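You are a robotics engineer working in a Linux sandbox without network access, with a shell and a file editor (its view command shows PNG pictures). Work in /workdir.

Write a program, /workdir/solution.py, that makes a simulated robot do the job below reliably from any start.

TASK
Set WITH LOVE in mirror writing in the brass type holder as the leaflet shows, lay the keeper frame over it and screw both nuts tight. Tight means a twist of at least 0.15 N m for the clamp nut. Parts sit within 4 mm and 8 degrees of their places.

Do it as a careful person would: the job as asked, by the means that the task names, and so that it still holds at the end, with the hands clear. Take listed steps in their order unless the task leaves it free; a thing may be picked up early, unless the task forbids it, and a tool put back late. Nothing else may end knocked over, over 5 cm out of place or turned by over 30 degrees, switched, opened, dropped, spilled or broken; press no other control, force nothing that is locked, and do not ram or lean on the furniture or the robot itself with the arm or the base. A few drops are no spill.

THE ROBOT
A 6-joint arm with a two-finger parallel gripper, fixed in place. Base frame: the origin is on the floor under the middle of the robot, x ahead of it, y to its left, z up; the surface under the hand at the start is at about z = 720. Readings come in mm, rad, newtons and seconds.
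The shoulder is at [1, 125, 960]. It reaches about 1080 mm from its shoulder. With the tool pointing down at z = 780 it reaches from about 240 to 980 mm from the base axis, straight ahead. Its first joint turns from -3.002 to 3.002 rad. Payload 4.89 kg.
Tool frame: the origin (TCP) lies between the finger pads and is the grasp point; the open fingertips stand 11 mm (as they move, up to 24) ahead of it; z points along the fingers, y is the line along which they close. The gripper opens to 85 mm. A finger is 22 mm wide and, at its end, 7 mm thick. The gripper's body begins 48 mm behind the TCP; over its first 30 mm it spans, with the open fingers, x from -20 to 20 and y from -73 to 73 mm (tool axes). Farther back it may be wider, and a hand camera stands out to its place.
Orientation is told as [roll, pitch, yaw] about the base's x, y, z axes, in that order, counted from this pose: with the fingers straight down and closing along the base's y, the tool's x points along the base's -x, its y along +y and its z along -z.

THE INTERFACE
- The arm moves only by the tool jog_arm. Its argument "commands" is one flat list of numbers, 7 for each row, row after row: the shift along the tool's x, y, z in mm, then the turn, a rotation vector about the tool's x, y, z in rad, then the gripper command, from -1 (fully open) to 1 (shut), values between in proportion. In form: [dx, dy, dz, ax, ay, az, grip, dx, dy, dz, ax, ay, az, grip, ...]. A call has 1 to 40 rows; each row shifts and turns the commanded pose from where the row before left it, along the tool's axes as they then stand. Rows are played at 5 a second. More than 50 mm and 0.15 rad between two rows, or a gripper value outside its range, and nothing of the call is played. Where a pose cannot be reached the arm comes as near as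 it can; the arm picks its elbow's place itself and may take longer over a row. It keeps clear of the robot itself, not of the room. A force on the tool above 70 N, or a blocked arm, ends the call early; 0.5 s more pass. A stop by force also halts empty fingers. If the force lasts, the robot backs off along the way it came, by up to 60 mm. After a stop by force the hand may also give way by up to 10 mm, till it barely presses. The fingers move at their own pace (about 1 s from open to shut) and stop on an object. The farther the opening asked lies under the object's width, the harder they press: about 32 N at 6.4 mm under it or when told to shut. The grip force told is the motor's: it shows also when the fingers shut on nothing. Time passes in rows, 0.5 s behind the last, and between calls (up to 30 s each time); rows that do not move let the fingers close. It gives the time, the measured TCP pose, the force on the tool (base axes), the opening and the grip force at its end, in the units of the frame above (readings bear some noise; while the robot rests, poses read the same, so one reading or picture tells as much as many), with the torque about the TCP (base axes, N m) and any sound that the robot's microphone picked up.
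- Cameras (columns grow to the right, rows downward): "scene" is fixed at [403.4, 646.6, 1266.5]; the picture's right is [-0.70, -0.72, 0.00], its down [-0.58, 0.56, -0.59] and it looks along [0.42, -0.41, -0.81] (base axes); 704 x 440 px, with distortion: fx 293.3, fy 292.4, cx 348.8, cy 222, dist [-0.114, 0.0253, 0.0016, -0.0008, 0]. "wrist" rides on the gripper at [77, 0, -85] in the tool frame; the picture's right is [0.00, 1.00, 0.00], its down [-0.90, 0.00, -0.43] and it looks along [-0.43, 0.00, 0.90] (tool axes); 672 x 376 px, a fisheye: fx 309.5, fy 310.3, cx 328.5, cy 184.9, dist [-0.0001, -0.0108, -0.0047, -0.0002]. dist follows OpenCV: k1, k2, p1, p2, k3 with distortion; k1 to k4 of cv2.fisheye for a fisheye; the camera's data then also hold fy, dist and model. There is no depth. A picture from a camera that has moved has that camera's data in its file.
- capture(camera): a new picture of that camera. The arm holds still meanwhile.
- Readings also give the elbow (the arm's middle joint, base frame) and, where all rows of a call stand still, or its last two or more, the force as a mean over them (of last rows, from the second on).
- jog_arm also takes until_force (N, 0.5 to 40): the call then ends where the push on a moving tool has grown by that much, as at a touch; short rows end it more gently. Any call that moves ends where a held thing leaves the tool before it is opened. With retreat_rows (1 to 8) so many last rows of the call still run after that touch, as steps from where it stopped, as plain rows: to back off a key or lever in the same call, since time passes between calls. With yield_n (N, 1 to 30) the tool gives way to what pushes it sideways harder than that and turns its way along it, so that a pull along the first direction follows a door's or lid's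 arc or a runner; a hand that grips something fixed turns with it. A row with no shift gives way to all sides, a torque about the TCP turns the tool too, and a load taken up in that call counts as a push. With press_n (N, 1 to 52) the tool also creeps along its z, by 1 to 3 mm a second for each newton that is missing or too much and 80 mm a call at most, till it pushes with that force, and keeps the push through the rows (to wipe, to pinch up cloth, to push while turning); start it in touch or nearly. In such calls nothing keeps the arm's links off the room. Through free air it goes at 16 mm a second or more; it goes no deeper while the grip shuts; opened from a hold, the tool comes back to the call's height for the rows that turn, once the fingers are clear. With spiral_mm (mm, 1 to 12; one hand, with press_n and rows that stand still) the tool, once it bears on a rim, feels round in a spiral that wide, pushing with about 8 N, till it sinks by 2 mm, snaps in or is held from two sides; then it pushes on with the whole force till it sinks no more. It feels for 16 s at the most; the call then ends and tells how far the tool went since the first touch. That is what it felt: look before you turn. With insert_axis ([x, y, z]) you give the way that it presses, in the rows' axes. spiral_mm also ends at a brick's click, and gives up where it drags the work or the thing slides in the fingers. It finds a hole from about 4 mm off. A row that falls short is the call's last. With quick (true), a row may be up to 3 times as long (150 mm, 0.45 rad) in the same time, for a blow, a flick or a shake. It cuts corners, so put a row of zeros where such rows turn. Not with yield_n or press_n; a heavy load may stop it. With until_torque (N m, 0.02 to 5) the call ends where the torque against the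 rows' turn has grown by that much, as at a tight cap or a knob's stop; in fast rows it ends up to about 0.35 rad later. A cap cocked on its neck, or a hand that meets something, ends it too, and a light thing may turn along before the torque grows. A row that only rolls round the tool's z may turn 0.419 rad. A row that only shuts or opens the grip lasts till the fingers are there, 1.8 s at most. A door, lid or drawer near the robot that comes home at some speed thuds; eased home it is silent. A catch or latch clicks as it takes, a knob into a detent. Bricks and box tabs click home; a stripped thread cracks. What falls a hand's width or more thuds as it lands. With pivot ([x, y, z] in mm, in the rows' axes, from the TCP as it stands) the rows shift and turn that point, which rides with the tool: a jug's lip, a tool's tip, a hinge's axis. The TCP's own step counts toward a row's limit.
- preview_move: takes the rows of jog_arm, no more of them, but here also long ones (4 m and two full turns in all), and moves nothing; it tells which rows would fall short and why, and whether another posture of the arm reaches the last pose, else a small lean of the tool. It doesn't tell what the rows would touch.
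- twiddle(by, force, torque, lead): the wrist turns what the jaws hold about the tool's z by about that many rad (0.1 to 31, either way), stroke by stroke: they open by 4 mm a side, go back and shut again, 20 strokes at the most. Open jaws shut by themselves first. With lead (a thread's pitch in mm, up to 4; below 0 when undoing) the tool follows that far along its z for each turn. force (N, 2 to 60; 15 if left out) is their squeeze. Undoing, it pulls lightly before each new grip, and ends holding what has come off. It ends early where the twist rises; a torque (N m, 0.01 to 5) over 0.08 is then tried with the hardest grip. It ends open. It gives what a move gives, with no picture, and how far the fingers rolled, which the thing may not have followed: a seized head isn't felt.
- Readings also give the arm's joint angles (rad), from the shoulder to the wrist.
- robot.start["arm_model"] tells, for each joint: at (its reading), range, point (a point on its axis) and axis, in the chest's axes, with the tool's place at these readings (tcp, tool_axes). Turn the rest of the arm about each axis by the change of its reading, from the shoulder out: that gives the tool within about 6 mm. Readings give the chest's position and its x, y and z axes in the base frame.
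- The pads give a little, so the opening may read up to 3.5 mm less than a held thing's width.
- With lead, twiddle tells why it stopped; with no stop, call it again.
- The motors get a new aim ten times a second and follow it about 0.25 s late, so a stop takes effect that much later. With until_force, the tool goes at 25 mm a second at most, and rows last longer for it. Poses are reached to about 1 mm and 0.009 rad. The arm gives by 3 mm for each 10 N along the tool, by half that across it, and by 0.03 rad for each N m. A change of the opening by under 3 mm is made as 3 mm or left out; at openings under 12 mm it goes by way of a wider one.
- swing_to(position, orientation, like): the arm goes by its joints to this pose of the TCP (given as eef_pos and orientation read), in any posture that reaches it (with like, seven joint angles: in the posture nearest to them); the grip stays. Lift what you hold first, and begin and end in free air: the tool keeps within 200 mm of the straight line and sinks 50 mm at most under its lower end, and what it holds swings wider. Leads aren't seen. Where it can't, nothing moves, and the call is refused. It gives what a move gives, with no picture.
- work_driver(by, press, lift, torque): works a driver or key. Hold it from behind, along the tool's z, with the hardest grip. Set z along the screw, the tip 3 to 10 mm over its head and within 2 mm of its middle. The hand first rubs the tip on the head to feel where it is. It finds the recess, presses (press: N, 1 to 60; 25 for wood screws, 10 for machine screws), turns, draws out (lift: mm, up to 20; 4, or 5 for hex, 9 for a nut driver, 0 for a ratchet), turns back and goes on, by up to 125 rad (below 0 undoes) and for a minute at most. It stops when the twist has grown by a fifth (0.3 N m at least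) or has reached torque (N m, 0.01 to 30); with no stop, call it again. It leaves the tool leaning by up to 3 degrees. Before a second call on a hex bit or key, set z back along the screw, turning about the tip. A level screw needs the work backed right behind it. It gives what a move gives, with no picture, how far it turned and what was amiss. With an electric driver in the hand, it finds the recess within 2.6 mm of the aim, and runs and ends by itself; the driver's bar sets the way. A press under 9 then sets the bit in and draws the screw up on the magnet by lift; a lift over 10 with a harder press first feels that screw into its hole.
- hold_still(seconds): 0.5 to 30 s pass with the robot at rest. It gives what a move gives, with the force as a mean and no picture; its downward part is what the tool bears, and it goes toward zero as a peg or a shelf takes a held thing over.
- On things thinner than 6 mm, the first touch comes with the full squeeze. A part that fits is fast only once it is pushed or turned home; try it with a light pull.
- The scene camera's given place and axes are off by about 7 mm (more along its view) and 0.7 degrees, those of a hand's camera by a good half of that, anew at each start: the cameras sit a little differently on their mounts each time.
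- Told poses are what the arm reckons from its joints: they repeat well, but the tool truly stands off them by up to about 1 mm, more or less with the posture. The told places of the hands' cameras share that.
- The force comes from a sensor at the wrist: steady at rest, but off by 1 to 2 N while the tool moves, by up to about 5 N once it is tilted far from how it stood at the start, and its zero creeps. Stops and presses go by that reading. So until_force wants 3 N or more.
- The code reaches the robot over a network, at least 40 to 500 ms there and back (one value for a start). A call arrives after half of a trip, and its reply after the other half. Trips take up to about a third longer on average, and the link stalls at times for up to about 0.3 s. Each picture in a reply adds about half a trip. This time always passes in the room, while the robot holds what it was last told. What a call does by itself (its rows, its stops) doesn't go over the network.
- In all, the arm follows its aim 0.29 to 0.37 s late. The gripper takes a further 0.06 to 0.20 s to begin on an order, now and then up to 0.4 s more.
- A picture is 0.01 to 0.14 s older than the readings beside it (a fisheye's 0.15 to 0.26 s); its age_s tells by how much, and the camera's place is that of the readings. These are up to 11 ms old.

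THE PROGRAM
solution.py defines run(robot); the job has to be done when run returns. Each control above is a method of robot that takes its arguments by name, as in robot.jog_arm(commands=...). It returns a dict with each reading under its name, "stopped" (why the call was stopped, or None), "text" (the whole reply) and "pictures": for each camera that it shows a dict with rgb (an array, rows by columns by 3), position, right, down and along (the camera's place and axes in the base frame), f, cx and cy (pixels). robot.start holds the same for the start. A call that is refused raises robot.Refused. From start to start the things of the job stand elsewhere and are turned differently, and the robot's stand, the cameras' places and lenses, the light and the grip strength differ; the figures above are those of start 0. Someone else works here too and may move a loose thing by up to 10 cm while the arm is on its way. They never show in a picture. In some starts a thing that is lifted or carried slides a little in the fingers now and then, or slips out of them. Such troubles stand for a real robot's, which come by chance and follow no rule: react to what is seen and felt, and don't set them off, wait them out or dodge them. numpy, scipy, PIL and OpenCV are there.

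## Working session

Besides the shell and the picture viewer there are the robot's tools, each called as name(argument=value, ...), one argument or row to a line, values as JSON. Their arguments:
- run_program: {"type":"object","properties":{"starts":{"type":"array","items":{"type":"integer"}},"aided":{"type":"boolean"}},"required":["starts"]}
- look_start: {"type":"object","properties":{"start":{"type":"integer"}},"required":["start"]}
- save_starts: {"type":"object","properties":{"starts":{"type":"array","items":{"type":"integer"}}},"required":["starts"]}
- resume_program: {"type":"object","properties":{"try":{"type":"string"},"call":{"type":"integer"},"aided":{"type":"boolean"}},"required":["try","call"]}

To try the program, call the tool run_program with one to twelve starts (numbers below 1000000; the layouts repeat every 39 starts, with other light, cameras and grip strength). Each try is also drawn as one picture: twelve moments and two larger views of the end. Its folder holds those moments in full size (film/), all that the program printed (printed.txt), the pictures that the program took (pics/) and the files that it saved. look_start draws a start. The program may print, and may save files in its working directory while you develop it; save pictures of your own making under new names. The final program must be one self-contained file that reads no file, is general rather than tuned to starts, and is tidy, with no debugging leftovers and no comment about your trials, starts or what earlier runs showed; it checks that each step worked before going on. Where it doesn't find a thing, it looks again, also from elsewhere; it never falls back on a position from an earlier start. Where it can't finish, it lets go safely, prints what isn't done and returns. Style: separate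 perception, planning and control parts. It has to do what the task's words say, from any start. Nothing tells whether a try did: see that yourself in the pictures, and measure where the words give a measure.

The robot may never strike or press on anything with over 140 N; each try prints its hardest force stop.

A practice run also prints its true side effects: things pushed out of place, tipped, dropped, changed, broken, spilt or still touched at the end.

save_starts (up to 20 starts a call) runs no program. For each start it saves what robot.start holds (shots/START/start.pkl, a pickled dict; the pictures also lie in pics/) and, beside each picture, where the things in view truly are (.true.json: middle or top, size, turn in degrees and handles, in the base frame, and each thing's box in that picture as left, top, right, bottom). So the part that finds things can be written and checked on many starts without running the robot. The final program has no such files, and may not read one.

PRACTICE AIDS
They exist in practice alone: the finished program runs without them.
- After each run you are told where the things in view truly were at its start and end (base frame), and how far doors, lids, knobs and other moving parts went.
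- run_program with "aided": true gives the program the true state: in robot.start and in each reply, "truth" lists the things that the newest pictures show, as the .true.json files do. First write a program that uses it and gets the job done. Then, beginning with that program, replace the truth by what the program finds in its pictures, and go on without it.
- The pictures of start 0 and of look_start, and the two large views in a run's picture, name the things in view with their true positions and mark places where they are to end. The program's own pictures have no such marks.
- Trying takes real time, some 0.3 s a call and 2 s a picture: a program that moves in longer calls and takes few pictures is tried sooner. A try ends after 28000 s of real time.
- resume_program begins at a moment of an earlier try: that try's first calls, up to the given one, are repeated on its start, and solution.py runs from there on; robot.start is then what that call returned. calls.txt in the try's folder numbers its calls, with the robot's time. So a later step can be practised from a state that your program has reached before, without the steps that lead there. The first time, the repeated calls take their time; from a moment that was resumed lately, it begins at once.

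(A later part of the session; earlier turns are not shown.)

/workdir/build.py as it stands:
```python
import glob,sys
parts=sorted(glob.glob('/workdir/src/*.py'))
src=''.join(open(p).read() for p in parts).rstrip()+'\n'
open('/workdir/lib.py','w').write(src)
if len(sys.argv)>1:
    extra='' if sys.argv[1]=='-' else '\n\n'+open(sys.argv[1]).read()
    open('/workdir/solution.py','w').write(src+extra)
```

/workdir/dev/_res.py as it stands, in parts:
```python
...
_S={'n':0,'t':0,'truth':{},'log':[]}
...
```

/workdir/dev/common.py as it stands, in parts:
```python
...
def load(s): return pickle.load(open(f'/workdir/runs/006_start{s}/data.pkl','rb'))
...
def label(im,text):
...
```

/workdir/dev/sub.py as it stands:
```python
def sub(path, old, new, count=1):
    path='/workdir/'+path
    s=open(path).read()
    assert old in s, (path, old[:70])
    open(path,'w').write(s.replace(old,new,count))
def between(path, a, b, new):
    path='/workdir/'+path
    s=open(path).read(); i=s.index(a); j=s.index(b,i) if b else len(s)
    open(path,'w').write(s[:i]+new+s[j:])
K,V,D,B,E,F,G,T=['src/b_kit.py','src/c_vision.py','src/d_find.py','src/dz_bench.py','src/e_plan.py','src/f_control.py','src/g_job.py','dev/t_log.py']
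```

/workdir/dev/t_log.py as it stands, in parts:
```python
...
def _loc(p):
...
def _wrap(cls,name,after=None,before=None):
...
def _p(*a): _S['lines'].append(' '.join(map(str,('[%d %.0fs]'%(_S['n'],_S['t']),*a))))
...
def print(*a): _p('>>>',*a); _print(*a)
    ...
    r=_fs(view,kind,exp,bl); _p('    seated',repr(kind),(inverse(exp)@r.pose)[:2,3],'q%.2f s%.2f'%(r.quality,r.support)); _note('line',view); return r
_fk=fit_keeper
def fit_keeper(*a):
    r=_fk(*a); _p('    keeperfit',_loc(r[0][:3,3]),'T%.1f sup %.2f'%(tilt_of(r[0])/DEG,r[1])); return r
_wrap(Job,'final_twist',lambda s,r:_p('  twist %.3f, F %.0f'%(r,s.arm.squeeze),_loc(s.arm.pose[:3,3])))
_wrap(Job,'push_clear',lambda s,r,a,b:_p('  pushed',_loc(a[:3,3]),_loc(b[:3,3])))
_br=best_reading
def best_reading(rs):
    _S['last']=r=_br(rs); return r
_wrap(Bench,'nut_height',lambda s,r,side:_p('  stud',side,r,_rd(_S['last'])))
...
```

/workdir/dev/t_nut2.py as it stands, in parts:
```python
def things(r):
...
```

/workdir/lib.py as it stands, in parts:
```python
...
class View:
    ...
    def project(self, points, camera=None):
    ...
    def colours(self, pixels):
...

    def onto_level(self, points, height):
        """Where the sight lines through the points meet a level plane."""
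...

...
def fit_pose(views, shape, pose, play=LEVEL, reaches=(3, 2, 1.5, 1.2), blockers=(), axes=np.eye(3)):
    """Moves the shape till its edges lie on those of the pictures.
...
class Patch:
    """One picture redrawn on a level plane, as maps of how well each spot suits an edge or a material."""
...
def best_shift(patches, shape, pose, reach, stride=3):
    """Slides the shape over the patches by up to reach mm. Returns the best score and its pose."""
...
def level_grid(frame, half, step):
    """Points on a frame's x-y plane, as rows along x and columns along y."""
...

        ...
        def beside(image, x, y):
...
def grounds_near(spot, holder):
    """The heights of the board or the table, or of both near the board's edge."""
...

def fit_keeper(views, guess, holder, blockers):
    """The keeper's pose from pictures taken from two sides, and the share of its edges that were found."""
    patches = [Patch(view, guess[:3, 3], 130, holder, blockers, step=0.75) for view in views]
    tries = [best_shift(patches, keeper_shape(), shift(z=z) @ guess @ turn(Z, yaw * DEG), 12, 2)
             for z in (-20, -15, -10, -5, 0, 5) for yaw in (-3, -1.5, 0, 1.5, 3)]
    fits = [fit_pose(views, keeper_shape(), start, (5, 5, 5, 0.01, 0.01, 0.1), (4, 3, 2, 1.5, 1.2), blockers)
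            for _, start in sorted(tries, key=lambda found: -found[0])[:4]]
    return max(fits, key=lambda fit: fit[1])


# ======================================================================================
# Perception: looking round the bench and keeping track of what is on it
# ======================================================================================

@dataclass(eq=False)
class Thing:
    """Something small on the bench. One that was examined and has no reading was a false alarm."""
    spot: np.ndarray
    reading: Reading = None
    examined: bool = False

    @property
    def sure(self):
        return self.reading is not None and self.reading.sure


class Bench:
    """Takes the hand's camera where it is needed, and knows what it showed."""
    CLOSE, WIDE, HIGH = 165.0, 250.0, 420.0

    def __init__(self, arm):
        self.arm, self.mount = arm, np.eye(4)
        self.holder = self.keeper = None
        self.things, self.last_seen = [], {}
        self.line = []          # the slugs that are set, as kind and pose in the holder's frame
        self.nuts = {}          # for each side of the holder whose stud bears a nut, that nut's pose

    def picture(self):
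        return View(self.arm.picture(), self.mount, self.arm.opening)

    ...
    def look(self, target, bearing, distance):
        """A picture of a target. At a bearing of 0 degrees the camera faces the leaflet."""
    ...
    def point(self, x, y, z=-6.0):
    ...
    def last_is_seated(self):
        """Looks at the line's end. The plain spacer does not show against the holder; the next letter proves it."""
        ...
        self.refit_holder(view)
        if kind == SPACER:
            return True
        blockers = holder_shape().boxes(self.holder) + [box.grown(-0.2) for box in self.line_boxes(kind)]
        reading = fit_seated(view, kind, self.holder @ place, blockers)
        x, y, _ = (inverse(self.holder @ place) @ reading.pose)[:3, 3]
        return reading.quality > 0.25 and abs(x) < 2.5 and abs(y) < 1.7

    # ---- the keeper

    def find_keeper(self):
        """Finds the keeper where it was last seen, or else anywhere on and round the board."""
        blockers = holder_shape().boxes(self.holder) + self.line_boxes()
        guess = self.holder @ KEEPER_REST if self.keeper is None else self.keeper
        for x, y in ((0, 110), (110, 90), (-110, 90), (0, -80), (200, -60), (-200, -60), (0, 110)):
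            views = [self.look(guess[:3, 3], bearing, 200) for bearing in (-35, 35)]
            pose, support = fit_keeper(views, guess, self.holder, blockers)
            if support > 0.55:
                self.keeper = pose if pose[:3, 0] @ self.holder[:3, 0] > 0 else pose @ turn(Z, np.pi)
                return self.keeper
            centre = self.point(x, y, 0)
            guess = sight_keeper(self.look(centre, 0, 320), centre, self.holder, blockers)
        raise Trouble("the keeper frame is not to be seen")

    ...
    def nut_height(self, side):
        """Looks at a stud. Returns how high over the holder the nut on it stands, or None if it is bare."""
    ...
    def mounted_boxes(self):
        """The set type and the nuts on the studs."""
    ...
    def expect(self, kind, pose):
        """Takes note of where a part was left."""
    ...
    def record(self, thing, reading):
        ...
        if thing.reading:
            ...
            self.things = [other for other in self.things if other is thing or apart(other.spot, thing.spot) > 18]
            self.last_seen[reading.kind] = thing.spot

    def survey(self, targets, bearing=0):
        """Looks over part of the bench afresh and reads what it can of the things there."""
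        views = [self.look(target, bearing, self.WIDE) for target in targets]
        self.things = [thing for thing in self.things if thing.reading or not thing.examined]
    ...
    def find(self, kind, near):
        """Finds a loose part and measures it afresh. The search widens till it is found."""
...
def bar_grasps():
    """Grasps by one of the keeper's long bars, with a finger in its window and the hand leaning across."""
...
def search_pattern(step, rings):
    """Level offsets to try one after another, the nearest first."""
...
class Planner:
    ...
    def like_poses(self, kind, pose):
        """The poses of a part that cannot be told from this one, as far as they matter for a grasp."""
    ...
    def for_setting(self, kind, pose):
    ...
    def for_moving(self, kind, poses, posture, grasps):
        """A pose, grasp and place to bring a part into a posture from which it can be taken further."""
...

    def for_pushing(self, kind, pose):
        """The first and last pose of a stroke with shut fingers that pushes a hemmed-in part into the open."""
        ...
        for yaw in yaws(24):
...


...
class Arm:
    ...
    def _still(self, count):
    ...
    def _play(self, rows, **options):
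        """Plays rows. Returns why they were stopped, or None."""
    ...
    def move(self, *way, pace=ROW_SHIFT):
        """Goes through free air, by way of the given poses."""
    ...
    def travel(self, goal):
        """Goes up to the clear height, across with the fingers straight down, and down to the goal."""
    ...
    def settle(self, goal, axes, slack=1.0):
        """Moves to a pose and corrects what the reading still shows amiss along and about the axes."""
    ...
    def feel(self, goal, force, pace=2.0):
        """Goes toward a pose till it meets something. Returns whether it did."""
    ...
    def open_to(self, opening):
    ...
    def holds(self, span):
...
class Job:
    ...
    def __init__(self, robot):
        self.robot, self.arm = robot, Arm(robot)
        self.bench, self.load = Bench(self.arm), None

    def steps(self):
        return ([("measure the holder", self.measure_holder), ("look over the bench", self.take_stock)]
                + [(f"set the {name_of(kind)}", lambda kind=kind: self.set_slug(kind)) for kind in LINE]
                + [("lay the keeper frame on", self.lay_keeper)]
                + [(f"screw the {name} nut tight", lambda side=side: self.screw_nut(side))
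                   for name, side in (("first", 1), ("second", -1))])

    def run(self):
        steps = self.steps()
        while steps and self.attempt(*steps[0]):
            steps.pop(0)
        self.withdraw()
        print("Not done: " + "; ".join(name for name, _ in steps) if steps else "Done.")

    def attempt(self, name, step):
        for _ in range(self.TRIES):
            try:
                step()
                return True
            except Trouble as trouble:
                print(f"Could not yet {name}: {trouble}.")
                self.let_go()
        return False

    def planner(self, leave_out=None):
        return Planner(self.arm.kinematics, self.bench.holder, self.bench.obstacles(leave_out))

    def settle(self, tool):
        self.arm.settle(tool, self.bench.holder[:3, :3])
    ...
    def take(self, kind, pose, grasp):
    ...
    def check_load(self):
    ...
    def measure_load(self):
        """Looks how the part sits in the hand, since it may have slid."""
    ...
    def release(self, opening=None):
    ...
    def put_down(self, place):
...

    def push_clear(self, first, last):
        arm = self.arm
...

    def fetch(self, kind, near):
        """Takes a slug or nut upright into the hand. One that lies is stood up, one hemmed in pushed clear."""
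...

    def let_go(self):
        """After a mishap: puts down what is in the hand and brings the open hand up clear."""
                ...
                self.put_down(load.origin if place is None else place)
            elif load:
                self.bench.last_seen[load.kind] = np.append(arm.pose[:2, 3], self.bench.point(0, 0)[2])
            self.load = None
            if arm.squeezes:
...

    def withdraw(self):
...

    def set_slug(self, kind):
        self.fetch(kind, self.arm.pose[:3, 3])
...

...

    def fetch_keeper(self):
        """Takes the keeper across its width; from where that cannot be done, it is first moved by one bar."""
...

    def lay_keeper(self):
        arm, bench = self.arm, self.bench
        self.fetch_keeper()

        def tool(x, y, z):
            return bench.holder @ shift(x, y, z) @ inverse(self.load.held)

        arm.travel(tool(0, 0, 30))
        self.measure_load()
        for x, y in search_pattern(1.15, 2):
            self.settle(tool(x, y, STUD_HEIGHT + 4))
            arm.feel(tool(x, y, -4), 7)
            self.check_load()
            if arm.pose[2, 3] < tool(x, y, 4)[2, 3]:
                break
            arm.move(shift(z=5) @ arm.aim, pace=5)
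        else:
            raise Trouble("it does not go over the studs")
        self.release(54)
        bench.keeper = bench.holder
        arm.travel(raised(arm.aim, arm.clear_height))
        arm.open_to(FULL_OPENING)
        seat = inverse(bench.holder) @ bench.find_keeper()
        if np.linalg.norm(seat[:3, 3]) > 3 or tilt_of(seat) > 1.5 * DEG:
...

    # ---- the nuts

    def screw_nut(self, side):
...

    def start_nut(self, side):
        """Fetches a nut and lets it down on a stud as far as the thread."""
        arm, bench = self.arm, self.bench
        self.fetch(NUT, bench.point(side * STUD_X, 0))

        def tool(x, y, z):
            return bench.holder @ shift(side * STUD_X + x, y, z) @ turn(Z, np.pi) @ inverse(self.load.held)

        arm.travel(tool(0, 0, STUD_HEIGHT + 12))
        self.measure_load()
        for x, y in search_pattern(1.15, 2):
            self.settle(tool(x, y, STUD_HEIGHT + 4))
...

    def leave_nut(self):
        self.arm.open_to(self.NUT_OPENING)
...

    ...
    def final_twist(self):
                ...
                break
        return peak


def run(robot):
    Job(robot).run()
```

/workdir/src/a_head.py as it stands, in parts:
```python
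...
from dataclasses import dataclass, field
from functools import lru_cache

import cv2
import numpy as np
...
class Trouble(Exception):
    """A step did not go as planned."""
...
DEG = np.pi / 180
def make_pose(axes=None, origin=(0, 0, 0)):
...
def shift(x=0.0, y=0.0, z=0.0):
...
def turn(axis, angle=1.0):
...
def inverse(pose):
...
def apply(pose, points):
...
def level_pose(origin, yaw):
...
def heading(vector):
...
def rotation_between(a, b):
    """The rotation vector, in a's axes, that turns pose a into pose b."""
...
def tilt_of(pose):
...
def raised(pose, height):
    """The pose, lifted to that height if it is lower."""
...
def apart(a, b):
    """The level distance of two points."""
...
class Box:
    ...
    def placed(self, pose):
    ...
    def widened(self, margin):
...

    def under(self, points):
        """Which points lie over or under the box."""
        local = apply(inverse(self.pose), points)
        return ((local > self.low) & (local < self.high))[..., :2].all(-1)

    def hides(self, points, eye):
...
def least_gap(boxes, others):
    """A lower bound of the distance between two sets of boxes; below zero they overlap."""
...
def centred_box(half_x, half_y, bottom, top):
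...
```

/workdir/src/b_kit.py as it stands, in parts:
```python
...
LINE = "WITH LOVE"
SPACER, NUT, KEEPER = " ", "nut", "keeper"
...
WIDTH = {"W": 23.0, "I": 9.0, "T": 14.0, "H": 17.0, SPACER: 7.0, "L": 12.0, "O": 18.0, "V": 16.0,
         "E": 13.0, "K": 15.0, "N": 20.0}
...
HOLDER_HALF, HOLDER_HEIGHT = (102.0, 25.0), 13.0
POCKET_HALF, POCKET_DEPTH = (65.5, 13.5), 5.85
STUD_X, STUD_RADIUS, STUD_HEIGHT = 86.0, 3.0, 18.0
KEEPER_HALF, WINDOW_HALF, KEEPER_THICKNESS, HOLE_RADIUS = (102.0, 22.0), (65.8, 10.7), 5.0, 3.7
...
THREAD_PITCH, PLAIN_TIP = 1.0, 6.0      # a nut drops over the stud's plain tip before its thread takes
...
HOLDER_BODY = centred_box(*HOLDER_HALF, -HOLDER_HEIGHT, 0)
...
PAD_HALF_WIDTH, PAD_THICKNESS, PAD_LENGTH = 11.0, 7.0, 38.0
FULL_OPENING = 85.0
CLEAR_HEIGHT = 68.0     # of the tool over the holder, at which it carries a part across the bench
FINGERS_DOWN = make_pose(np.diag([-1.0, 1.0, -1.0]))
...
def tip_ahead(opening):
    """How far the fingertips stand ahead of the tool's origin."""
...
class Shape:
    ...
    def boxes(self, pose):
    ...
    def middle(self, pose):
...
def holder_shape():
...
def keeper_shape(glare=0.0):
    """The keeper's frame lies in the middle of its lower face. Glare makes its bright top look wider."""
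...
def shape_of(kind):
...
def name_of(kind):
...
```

```bash
cd /workdir; cp -r src /tmp/src_025; cd dev; python3 - <<'EOF'
from sub import *
# ---- keeper fit
between(D,"def fit_keeper(",None,'''def fit_keeper(views, guess, holder, blockers):
    """The keeper's pose from pictures taken from two sides, or None. It is sought level first, then tilted."""
    patches = [Patch(view, guess[:3, 3], 130, holder, blockers, step=0.75) for view in views]
    flat = level_pose([*guess[:2, 3], holder[2, 3]], heading(guess[:3, 0]))
    level = [shift(z=z) @ flat @ turn(Z, yaw * DEG) for z in range(-23, 20, 5) for yaw in (-3, -1.5, 0, 1.5, 3)]
    tilted = [shift(z=z) @ flat @ turn(Z, yaw * DEG) @ turn(Y, pitch * DEG) @ turn(X, roll * DEG)
              for z in range(-8, 24, 7) for yaw in (-3, 0, 3) for pitch in (-9, -4, 0, 4, 9)
              for roll in range(-45, 46, 15)]
    for starts, tilt in ((level, 0.01), (tilted, 0.1)):
        tries = sorted((best_shift(patches, keeper_shape(), start, 12, 2) for start in starts), key=lambda t: -t[0])
        fits = [(*fit_pose(views, keeper_shape(glare), start, (5, 5, 5, tilt, tilt, 0.1), (4, 3, 2, 1.5, 1.2),
                           blockers), glare) for _, start in tries[:6] for glare in (0.1, 0.45, 0.8)]
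        pose, support, _ = max(fits, key=lambda fit: fit[1] - 0.1 * fit[2])
        if support > 0.72:
            ground = grounds_near(pose[:3, 3], holder)[0]
            if pose[2, 3] < ground:
                pose[:3, 3] = np.mean([view.onto_level(pose[:3, 3], ground) for view in views], axis=0)
            return pose
    return None


def newcomers(before, after, holder, solids):
    """The middles of the things round the holder by which pictures differ from earlier ones from the same places."""
    step = 2.0
    cells = np.stack([level_grid(holder @ shift(z=z), (130, 56), step) for z in np.arange(-10, 40, step)])
    filled = np.ones(cells.shape[:3], bool)
    for pair in zip(before, after):
        points = level_grid(holder, (170, 90), 0.7)
        old, new = (np.log(cv2.GaussianBlur(view.colours(view.project(points)), (0, 0), 1.5) + 20) for view in pair)
        change = new - old - np.median(new - old, axis=(0, 1))
        changed = cv2.morphologyEx((np.abs(change).max(-1) > 0.1).astype(np.uint8), cv2.MORPH_CLOSE, np.ones((9, 9)))
        spots = (apply(inverse(holder), pair[1].onto_level(cells, holder[2, 3]))[..., :2] + (170, 90)) / 0.7
        filled &= ndimage.map_coordinates(changed, np.moveaxis(spots, -1, 0), order=0) > 0
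    for box in solids:
        filled &= ~box.holds(cells)
    labels, count = ndimage.label(ndimage.binary_opening(filled, np.ones((2, 2, 2))))
    lumps = sorted((cells[labels == index + 1] for index in range(count)), key=len, reverse=True)
    return [lump.mean(0) for lump in lumps if len(lump) * step ** 3 > 900]
''')
sub('src/a_head.py','''    def under(self, points):
        """Which points lie over or under the box."""
        local = apply(inverse(self.pose), points)
        return ((local > self.low) & (local < self.high))[..., :2].all(-1)
''','''    def holds(self, points, axes=3):
        local = apply(inverse(self.pose), points)
        return ((local > self.low) & (local < self.high))[..., :axes].all(-1)

    def under(self, points):
        """Which points lie over or under the box."""
        return self.holds(points, axes=2)
''')
sub(B,'''            pose, support = fit_keeper(views, guess, self.holder, blockers)
            if support > 0.55:
''','''            pose = fit_keeper(views, guess, self.holder, blockers)
            if pose is not None:
''')
sub(B,'''        self.nuts = {}          # for each side of the holder whose stud bears a nut, that nut's pose
''','''        self.nuts = {}          # for each side of the holder whose stud bears a nut, that nut's pose
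        self.records = {}       # for each stage of the work, the first pictures of the holder
''')
sub(B,'''    # ---- the keeper

''','''    def stray(self):
        """The middle of something that has come to lie on the holder since the work reached this stage, or None."""
        views = [self.look(self.point(x, 0, 0), 0, 210) for x in (-60, 60)]
        first = self.records.setdefault((len(self.line), self.keeper_is_on(), *self.nuts), views)
        if first is views:
            return None
        solids = holder_shape().boxes(self.holder) + self.mounted_boxes()
        zone = HOLDER_BODY.widened(12).placed(self.holder)
        return next(filter(zone.under, newcomers(first, views, self.holder, solids)), None)

    # ---- the keeper

    def keeper_is_on(self):
        seat = inverse(self.holder) @ self.keeper
        return bool(np.hypot(*seat[:2, 3]) < 3 and seat[2, 3] < 3 and tilt_of(seat) < 1.7 * DEG)

''')
# ---- planner
sub(E,'''    def for_pushing(self, kind, pose):''','''    def for_stray(self, spot, first_yaw):
        """The lowest pose from which the open fingers close round a spot without meeting what belongs there."""
        heights = (1.5 - HOLDER_HEIGHT, 1.2, KEEPER_THICKNESS + 1.2, STUD_HEIGHT + 0.8)
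        for height, offset, yaw in product(heights, (0, 5, -5, 9, -9), (0, 90, 45, -45)):
            tips = level_pose([*spot[:2], self.holder[2, 3] + height],
                              heading(self.holder[:3, 0]) + (first_yaw + yaw) * DEG) @ shift(offset)
            tool = tips @ FINGERS_DOWN @ shift(z=-tip_ahead(12))
            if all(self.fits(tool, share * STRAY_OPENING, 0.3) for share in (1, 0.5, 0)):
                return tool
        return None

    def open_spot(self, near):
        """A point on the board, close to another, with room all round."""
        spots = level_grid(self.holder @ shift(0, -70, -HOLDER_HEIGHT), (240, 40), 20).reshape(-1, 3)
        column = centred_box(15, 15, 0, 30)
        return max(spots, key=lambda spot: min(least_gap([column.placed(shift(*spot))], self.obstacles), 30)
                   - 0.02 * apart(spot, near))

    def for_pushing(self, kind, pose):''')
sub(K,"FULL_OPENING = 85.0\n","FULL_OPENING, STRAY_OPENING = 85.0, 46.0\n")
sub('src/a_head.py',"from functools import lru_cache\n","from functools import lru_cache\nfrom itertools import product\n")

# ---- job
between(G,"    def steps(self):","    def planner(self",'''    def steps(self):
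        """Each step with the number of tries that it is given."""
        return [("measure the holder", self.measure_holder, 4),
                ("look over the bench", self.take_stock, 4),
                ("set the line of type", self.set_line, 24),
                ("lay the keeper frame on", self.lay_keeper, 8),
                ("screw the first nut tight", lambda: self.screw_nut(1), 8),
                ("screw the second nut tight", lambda: self.screw_nut(-1), 8),
                ("see that the spare letters are in place", self.tidy_up, 4)]

    def run(self):
        steps = self.steps()
        while steps and self.attempt(*steps[0]):
            steps.pop(0)
        self.withdraw()
        print("Not done: " + "; ".join(step[0] for step in steps) if steps else "Done.")

    def attempt(self, name, step, tries):
        for _ in range(tries):
            try:
                step()
                return True
            except Trouble as trouble:
                print(f"Could not yet {name}: {trouble}.")
                self.let_go()
        return False

''')
sub(G,"        self.bench, self.load = Bench(self.arm), None\n","        self.bench, self.load, self.dropped = Bench(self.arm), None, False\n")
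sub(G,'''            elif load:
                self.bench.last_seen''','''            elif load:
                self.dropped = True
                self.bench.last_seen''')
sub(G,'''    def push_clear(self, first, last):''','''    def lower_onto(self, seat, hover, slack, offsets):
        """Lets the load down till it is within some slack of its seat. From a rim it is lifted and tried beside."""
        arm = self.arm
        for x, y in [(0, 0), *offsets]:
            self.measure_load()
            tool = seat @ shift(x, y) @ inverse(self.load.held)
            self.settle(shift(z=hover) @ tool)
            arm.feel(shift(z=-5) @ tool, 5 if self.load.kind == NUT else 7, pace=1.8)
            self.check_load()
            if arm.pose[2, 3] < tool[2, 3] + slack:
                return
            arm.move(raised(arm.aim, tool[2, 3] + hover + 3), pace=8)
        raise Trouble(f"the {name_of(self.load.kind)} does not go down into its place")

    def carry(self, pose):
        self.arm.travel(pose @ inverse(self.load.held))

    def push_clear(self, first, last):''')
sub(G,'''    def let_go(self):''','''    def lift_off(self, tool):
        """Pinches whatever lies at a place, and sets it down on the board to be looked at there."""
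        arm, spot = self.arm, self.planner().open_spot(tool[:3, 3])
        arm.open_to(STRAY_OPENING)
        arm.travel(shift(z=35) @ tool)
        self.settle(arm.aim)
        if arm.feel(tool, 5, pace=3):
            arm.move(shift(z=1.2) @ arm.aim)
        arm.open_to(0)
        if arm.opening > 4:
            arm.move(raised(arm.aim, arm.clear_height + 15), pace=8)
            landing = make_pose(tool[:3, :3], spot + (tip_ahead(12) + 1) * Z)
            arm.move(raised(landing, arm.aim[2, 3]), shift(z=38) @ landing, pace=25)
            arm.feel(landing, 4)
            self.bench.things.append(Thing(spot + 7 * Z))
        arm.open_to(arm.opening + 10)
        arm.move(raised(arm.aim, arm.clear_height), pace=8)
        arm.open_to(FULL_OPENING)

    def clear_holder(self):
        """Takes off the holder what has fallen on it. Returns whether there was anything."""
        for count, yaw in enumerate((0, 90, 45, 180)):
            spot = self.bench.stray()
            tool = None if spot is None else self.planner().for_stray(spot, yaw)
            if tool is None:
                return count > 0 or spot is not None
            self.lift_off(tool)
        return True

    def let_go(self):''')
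between(G,"    def set_slug(self, kind):","    # ---- the keeper",'''    def set_line(self):
        bench = self.bench
        while len(bench.line) < len(LINE):
            if self.clear_holder() and bench.line:
                self.check_line()
            self.fetch(LINE[len(bench.line)], self.arm.pose[:3, 3])
            self.insert_slug()
            self.check_line()

    def check_line(self):
        if not self.bench.last_is_seated():
            raise Trouble(f"the {name_of(self.bench.line.pop()[0])} does not stand in its place")

    def insert_slug(self):
        """Lowers the slug into the pocket beside the line's end, and slides it up to that."""
        arm, bench, kind = self.arm, self.bench, self.load.kind
        end = POCKET_HALF[0] - sum(WIDTH[other] for other, _ in bench.line)
        home = shift(end - WIDTH[kind] / 2, 0, -POCKET_DEPTH)
        room = end + POCKET_HALF[0] - WIDTH[kind]
        seat = bench.holder @ shift(-min(2.5, room / 2)) @ home
        farther = [(-gap, 0) for gap in (4, 9) if gap + 3.5 < room]
        self.carry(seat @ shift(0, -62, 38))
        self.lower_onto(seat, 26, POCKET_DEPTH / 2,
                        [(0, 0), (0, 1.2), (0, -1.2), (-1.2, 0), (1.2, 0), *farther, (0, 2.4), (0, -2.4)])
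        arm.move(shift(z=1.2) @ arm.aim)
        gap = (inverse(arm.aim @ self.load.held) @ bench.holder @ home)[0, 3]
        if not arm.feel(shift(*(gap + 5) * bench.holder[:3, 0]) @ arm.aim, 4, pace=1) and bench.line:
            raise Trouble(f"the {name_of(bench.line.pop()[0])} is missing from the line")
        self.release(27)
        bench.line.append((kind, home))
        arm.travel(raised(arm.aim, arm.clear_height))
        arm.open_to(FULL_OPENING)

''')
between(G,"    def fetch_keeper(self):","    # ---- the nuts",'''    def lay_keeper(self):
        """Takes the keeper across its width; from where that cannot be done, it is first moved by one bar."""
        arm, bench = self.arm, self.bench
        for _ in range(5):
            arm.open_to(FULL_OPENING)
            pose, planner = bench.find_keeper(), self.planner(KEEPER)
            if bench.keeper_is_on():
                return
            if chosen := planner.for_setting(KEEPER, pose):
                self.take(KEEPER, *chosen)
                self.carry(bench.holder @ shift(z=30))
                self.lower_onto(bench.holder, STUD_HEIGHT + 4, 8, search_pattern(1.15, 2))
                self.release(54)
                bench.expect(KEEPER, bench.holder)
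                arm.move(raised(arm.aim, arm.clear_height))
            elif plan := planner.for_moving(KEEPER, [pose], np.eye(4), bar_grasps()):
                self.take(KEEPER, *plan[:2])
                self.put_down(plan[2])
            else:
                raise Trouble("there is no room to take it")
        raise Trouble("it does not lie flat on the holder")

''')
between(G,"    def start_nut(self, side):","    def leave_nut(self):",'''    def start_nut(self, side):
        """Fetches a nut and lets it down on a stud as far as the thread."""
        seat = self.bench.holder @ shift(side * STUD_X, 0, STUD_HEIGHT - PLAIN_TIP) @ turn(Z, np.pi)
        self.clear_holder()
        self.fetch(NUT, seat[:3, 3])
        self.carry(shift(z=18) @ seat)
        self.lower_onto(seat, PLAIN_TIP + 4, PLAIN_TIP / 2, search_pattern(1.15, 2))
        self.load = None
        self.leave_nut()

''')
sub(G,'''        return peak

''','''        return peak

    # ---- the spare letters

    def tidy_up(self):
        """If a part has fallen, puts back any spare letter that it knocked out of its place."""
        for kind, home in self.bench.spares.items() if self.dropped else ():
            homes = self.planner().like_poses(kind, home)

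            def nearest_home(pose):
                return min(homes, key=lambda place: np.linalg.norm(rotation_between(place, pose)))

            for _ in range(3):
                self.arm.open_to(FULL_OPENING)
                pose = self.bench.find(kind, home[:3, 3]).reading.pose
                if (apart(pose[:3, 3], home[:3, 3]) < 30
                        and np.linalg.norm(rotation_between(nearest_home(pose), pose)) < 18 * DEG):
                    break
                self.fetch(kind, home[:3, 3])
                self.put_down(nearest_home(self.load.origin))
            else:
                raise Trouble(f"the {name_of(kind)} does not stay in its place")

''')
sub(B,'''        self.things, self.last_seen = [], {}
''','''        self.things, self.last_seen = [], {}
        self.spares = {}        # for each letter that the line does not need, the pose in which it was first seen
''')
sub(B,'''            self.last_seen[reading.kind] = thing.spot

''','''            self.last_seen[reading.kind] = thing.spot
        if thing.sure and reading.kind in set(WIDTH) - set(LINE):
            self.spares.setdefault(reading.kind, reading.pose)

''')
sub(T,'''_fk=fit_keeper
def fit_keeper(*a):
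    r=_fk(*a); _p('    keeperfit',_loc(r[0][:3,3]),'T%.1f sup %.2f'%(tilt_of(r[0])/DEG,r[1])); return r
''','''_fk=fit_keeper
def fit_keeper(*a):
    r=_fk(*a); _p('    keeperfit',*(['none'] if r is None else [_loc(r[:3,3]),'T%.1f'%(tilt_of(r)/DEG)])); return r
_nc=newcomers
def newcomers(*a):
    r=_nc(*a); _p('  newcomers',[_loc(x) for x in r]); return r
_wrap(Job,'lift_off',None,lambda s,t:_p('  lift_off',_loc(t[:3,3]),'%.0f'%(heading((inverse(s.bench.holder)@t)[:3,1])/DEG)))
''')
EOF
cd ..; python3 build.py dev/t_log.py; cat dev/mk_resume.py; cat dev/b_nut.py; grep -n "take\|seated" runs/025_start8/full.txt | cut -c1-100
```

```text
"""usage: mk_resume.py RUN BODYFILE : writes dev/_res.py = logging wrapper + state of RUN + body (def body(job))"""
import sys,pickle,re
sys.path.insert(0,'/workdir')
import numpy as np
run,body=sys.argv[1:3]
start=int(run.split('start')[1])
st=pickle.load(open(f'/workdir/shots/{start}/start.pkl','rb'))
L=pickle.load(open(f'/workdir/runs/{run}/log.pkl','rb'))[-1]
def ls(a): return np.round(np.array(a,float),6).tolist()
src=open('/workdir/dev/t_log.py').read()
src+=f'''
_MODEL={ {k:(ls(v)) for k,v in st['arm_model'].items()} }
_HOLDER=np.array({ls(L['holder'])}); _MOUNT=np.array({ls(L['mount'])})
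_LINE=[(k,np.array(p)) for k,p in {[(k,ls(p)) for k,p in L['line']]}]
def run(robot):
    t0=_time.process_time()
    r=_R(robot); st=dict(robot.start)
    if 'eef_pos' not in st: st.update(robot.hold_still(seconds=0.5))
    st['arm_model']=_MODEL; r.start=st
    _S['job']=job=Job(r)
    job.bench.holder,job.bench.mount,job.bench.line=_HOLDER,_MOUNT,_LINE
    job.arm.clear_height=_HOLDER[2,3]+68
    try: body(job)
    except Exception: print(_tb.format_exc())
    _p('cpu %.0f'%(_time.process_time()-t0))
    open('full.txt','w').write('\\n'.join(_S['lines']))
    _pickle.dump(_S['log'],open('log.pkl','wb'))
'''+open(body).read()
open('/workdir/dev/_res.py','w').write(src)
import os; os.system('cd /workdir && python3 build.py dev/_res.py')
def body(job):
    arm=job.arm; arm.grip=1.0; rb=job.robot
    def yaw():
        r=rb.capture(camera='wrist'); return [(t['yaw'],t['centre'][2]) for t in _S.get('all',[]) if t['name']=='clamp nut' and t['centre'][2]>752]
    def stroke(tag,h=5,step=0.07,n=15,still=0):
        job.regrip_nut(1,h); w=arm.opening; arm.tare(); tr=[]
        for i in range(n):
            arm._play([[0,0,0,0,0,step,1.0]]+arm._still(still)); tr.append('%.2f'%arm.moment[2])
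        _p(tag,'w',w,arm.opening,'F',arm.squeeze,' '.join(tr),yaw())
    _p(yaw())
    for i in range(4): stroke('plain')
    stroke('still',still=2)
    for i in range(2):
        job.regrip_nut(1,5); arm.roll(0.5)
        r=rb.twiddle(by=0.4,force=60,torque=0.3,lead=1); _p('TW',r['text'].replace('\n',' | ')); arm._read(r); arm.aim=arm.pose; _p(yaw())
    stroke('after')
9:[44 96s]   take 'W' lean 0 open 32 span 20.0
15:[62 130s]     seated 'W' [-0.1  0.6] q0.73 s0.82
17:[67 138s]   take 'I' lean 0 open 32 span 20.0
23:[86 174s]     seated 'I' [0.1 0.7] q0.56 s0.76
25:[91 181s]   take 'T' lean 0 open 26 span 20.0
31:[109 222s]     seated 'T' [0.1 0.5] q0.66 s0.86
33:[114 230s]   take 'H' lean 0 open 32 span 20.0
41:[142 283s]     seated 'H' [ 0.2 -0.1] q0.73 s0.78
43:[147 291s]   take ' ' lean 0 open 32 span 20.0
50:[171 336s]   take 'L' lean 0 open 32 span 20.0
56:[190 371s]     seated 'L' [0.  0.2] q0.74 s0.80
58:[195 378s]   take 'O' lean 0 open 32 span 20.0
64:[215 414s]     seated 'O' [0.  0.6] q0.73 s0.92
66:[220 422s]   take 'V' lean 0 open 32 span 20.0
72:[240 470s]     seated 'V' [-0.2  0.7] q0.71 s0.94
74:[245 478s]   take 'E' lean 0 open 32 span 20.0
80:[266 515s]     seated 'E' [0.2 0.4] q0.70 s0.86
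83:[271 522s]   take 'keeper' lean 0 open 20.3 span 11.3
90:[286 554s]   take 'keeper' lean 0 open 58 span 44.0
99:[315 610s]   take 'nut' lean 8 open 34 span 21.6
110:[518 993s]   take 'nut' lean 0 open 34 span 21.6
```

```bash
cd /workdir/dev; cat > drops.py <<'EOF'
# dev only: lets go of the load at chosen places, to exercise the recovery
_rng=np.random.default_rng(_SEED)
_lo=Job.lower_onto
def _drop(self,seat,*a):
    kind=self.load.kind; arm=self.arm
    todo=_DROPS.get(kind,[])
    if todo:
        x,y,z=todo.pop(0)
        base=seat if abs(x)<10 and abs(y)<10 else make_pose(seat[:3,:3],self.bench.holder[:3,3])
        p=base.copy(); p[:3,3]+=self.bench.holder[:3,:3]@[x,y,0]; p[2,3]=self.bench.holder[2,3]+z
        p=p@turn(X,_rng.normal()*0.05)@turn(Y,_rng.normal()*0.05*(kind!=KEEPER))
        self.carry(p)
        g=1-2*(self.load.grasp.span+16)/85
        arm.grip=g; arm._play(arm._still(4)); arm.open_to(0)
        self.robot.capture(camera='scene')
        c=shape_of(kind).middle(p)
        T=[t for t in _S['truth'].values() if t['name']==(name_of(kind).lower()+(' slug' if kind not in (NUT,KEEPER) else ''))]
        _p('DROP',repr(kind),_loc(c),'->',[(_loc(np.array(t['centre'])),t.get('tilt'),t.get('yaw')) for t in T])
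        raise Trouble('dropped on purpose')
    return _lo(self,seat,*a)
Job.lower_onto=_drop
EOF
cat > b_drop.py <<'EOF'
_SEED=1
_DROPS={'O':[(0,1.5,22),(-10.5,9,36)],'V':[(30,4,36),(-3,-4,30)],'E':[(-80,-12,36),(1,2,22)],KEEPER:[(1.5,2,24),(12,22,40),(11,45,44)],NUT:[(3,2,26),(20,5,40),(140,40,42),(-120,60,42)]}
exec(open('/dev/null').read()) if False else None
def body(job):
    job.bench.line=job.bench.line[:6]
    Job.tighten_nut=lambda s,side,h:(s.arm.open_to(26),0.3)[1]
    st=job.steps()[1:]
    def nut(side):
        job.arm.open_to(FULL_OPENING)
        if job.bench.nut_height(side) is None: job.start_nut(side)
        if job.bench.nut_height(side) is None: raise Trouble('not on')
    st[3]=('nut1',lambda:nut(1),8); st[4]=('nut2',lambda:nut(-1),8)
    job.steps=lambda:st
    job.run()
EOF
sed -i '/^exec/d' b_drop.py; cat b_drop.py drops.py > _b.py; python3 mk_resume.py 025_start8 _b.py; sed -n 186,193p ../runs/025_start8/calls.txt
```

```text
186 363.5 s jog_arm
187 365.1 s jog_arm
188 366.9 s jog_arm
189 370.6 s jog_arm
190 370.7 s capture
191 371.9 s jog_arm
192 374.3 s jog_arm
193 374.5 s capture
```

resume_program(
  try="025_start8",
  call=190,
  aided=true,
)

```text
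start 8: the program ran to its end; ended at 2341 s after 984 calls; force stops 0; side effects: none; picture: runs/026_start8/film.png
truly, at the start (base frame, mm): letter w slug middle [711.0, 368.0, 741.0], turned -20.0 degrees; letter i slug middle [865.0, 181.0, 741.0], turned -56.0 degrees; letter t slug middle [523.0, 504.0, 741.0], turned 145.0 degrees; letter h slug middle [584.0, 535.0, 741.0], turned 27.0 degrees; spacer slug middle [592.0, 397.0, 738.0], turned 176.0 degrees; letter l slug middle [572.0, 596.0, 741.0], turned -64.0 degrees; letter o slug middle [547.0, 476.0, 741.0], turned 130.0 degrees; letter v slug middle [734.0, 294.0, 741.0], turned 29.0 degrees; letter e slug middle [656.0, 346.0, 741.0], turned -42.0 degrees; keeper frame middle [817.0, 534.0, 742.0], turned -45.0 degrees; clamp nut middle [654.0, 640.0, 749.0], turned -45.0 degrees; clamp nut middle [923.0, 371.0, 749.0], turned -45.0 degrees; type holder middle [739.0, 456.0, 745.0], turned -45.0 degrees; type kit board middle [746.0, 463.0, 733.0], turned -45.0 degrees; letter k slug middle [544.0, 544.0, 741.0], turned -45.0 degrees
truly, at the end (base frame, mm): letter w slug middle [777.0, 417.0, 749.0], turned -45.0 degrees; letter i slug middle [766.0, 428.0, 749.0], turned -45.0 degrees; letter t slug middle [758.0, 437.0, 749.0], turned -45.0 degrees; letter h slug middle [747.0, 447.0, 749.0], turned 135.0 degrees; spacer slug middle [738.0, 456.0, 746.0], turned 135.0 degrees; letter l slug middle [731.0, 463.0, 749.0], turned -45.0 degrees; letter o slug middle [721.0, 473.0, 749.0], turned -45.0 degrees; letter v slug middle [709.0, 485.0, 749.0], turned -45.0 degrees; letter e slug middle [698.0, 495.0, 749.0], turned -45.0 degrees; keeper frame middle [766.0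, 482.0, 741.0], turned -45.0 degrees; clamp nut middle [654.0, 640.0, 749.0], turned -45.0 degrees; clamp nut middle [923.0, 371.0, 749.0], turned -45.0 degrees; type holder middle [739.0, 455.0, 745.0], turned -45.0 degrees; type kit board middle [746.0, 463.0, 733.0], turned -45.0 degrees; letter n slug middle [626.0, 555.0, 741.0], turned -45.0 degrees; foil type leaflet middle [907.0, 687.0, 853.0], turned -46.0 degrees
Could not yet set the line of type: dropped on purpose.
Could not yet set the line of type: dropped on purpose.
Could not yet set the line of type: the letter L does not stand in its place.
Could not yet set the line of type: the letter L is not to be seen.
Could not yet set the line of type: dropped on purpose.
Could not yet set the line of type: dropped on purpose.
Could not yet set the line of type: dropped on purpose.
Could not yet set the line of type: dropped on purpose.
Could not yet lay the keeper frame on: dropped on purpose.
Could not yet lay the keeper frame on: there is no room to take it.
Could not yet lay the keeper frame on: there is no room to take it.
Could not yet lay the keeper frame on: the fingers did not close on the keeper frame.
Could not yet lay the keeper frame on: there is no room to take it.
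Could not yet lay the keeper frame on: there is no room to take it.
Could not yet lay the keeper frame on: there is no room to take it.
Could not yet lay the keeper frame on: there is no room to take it.
Not done: lay the keeper frame on; nut1; nut2; see that the spare letters are in place
```

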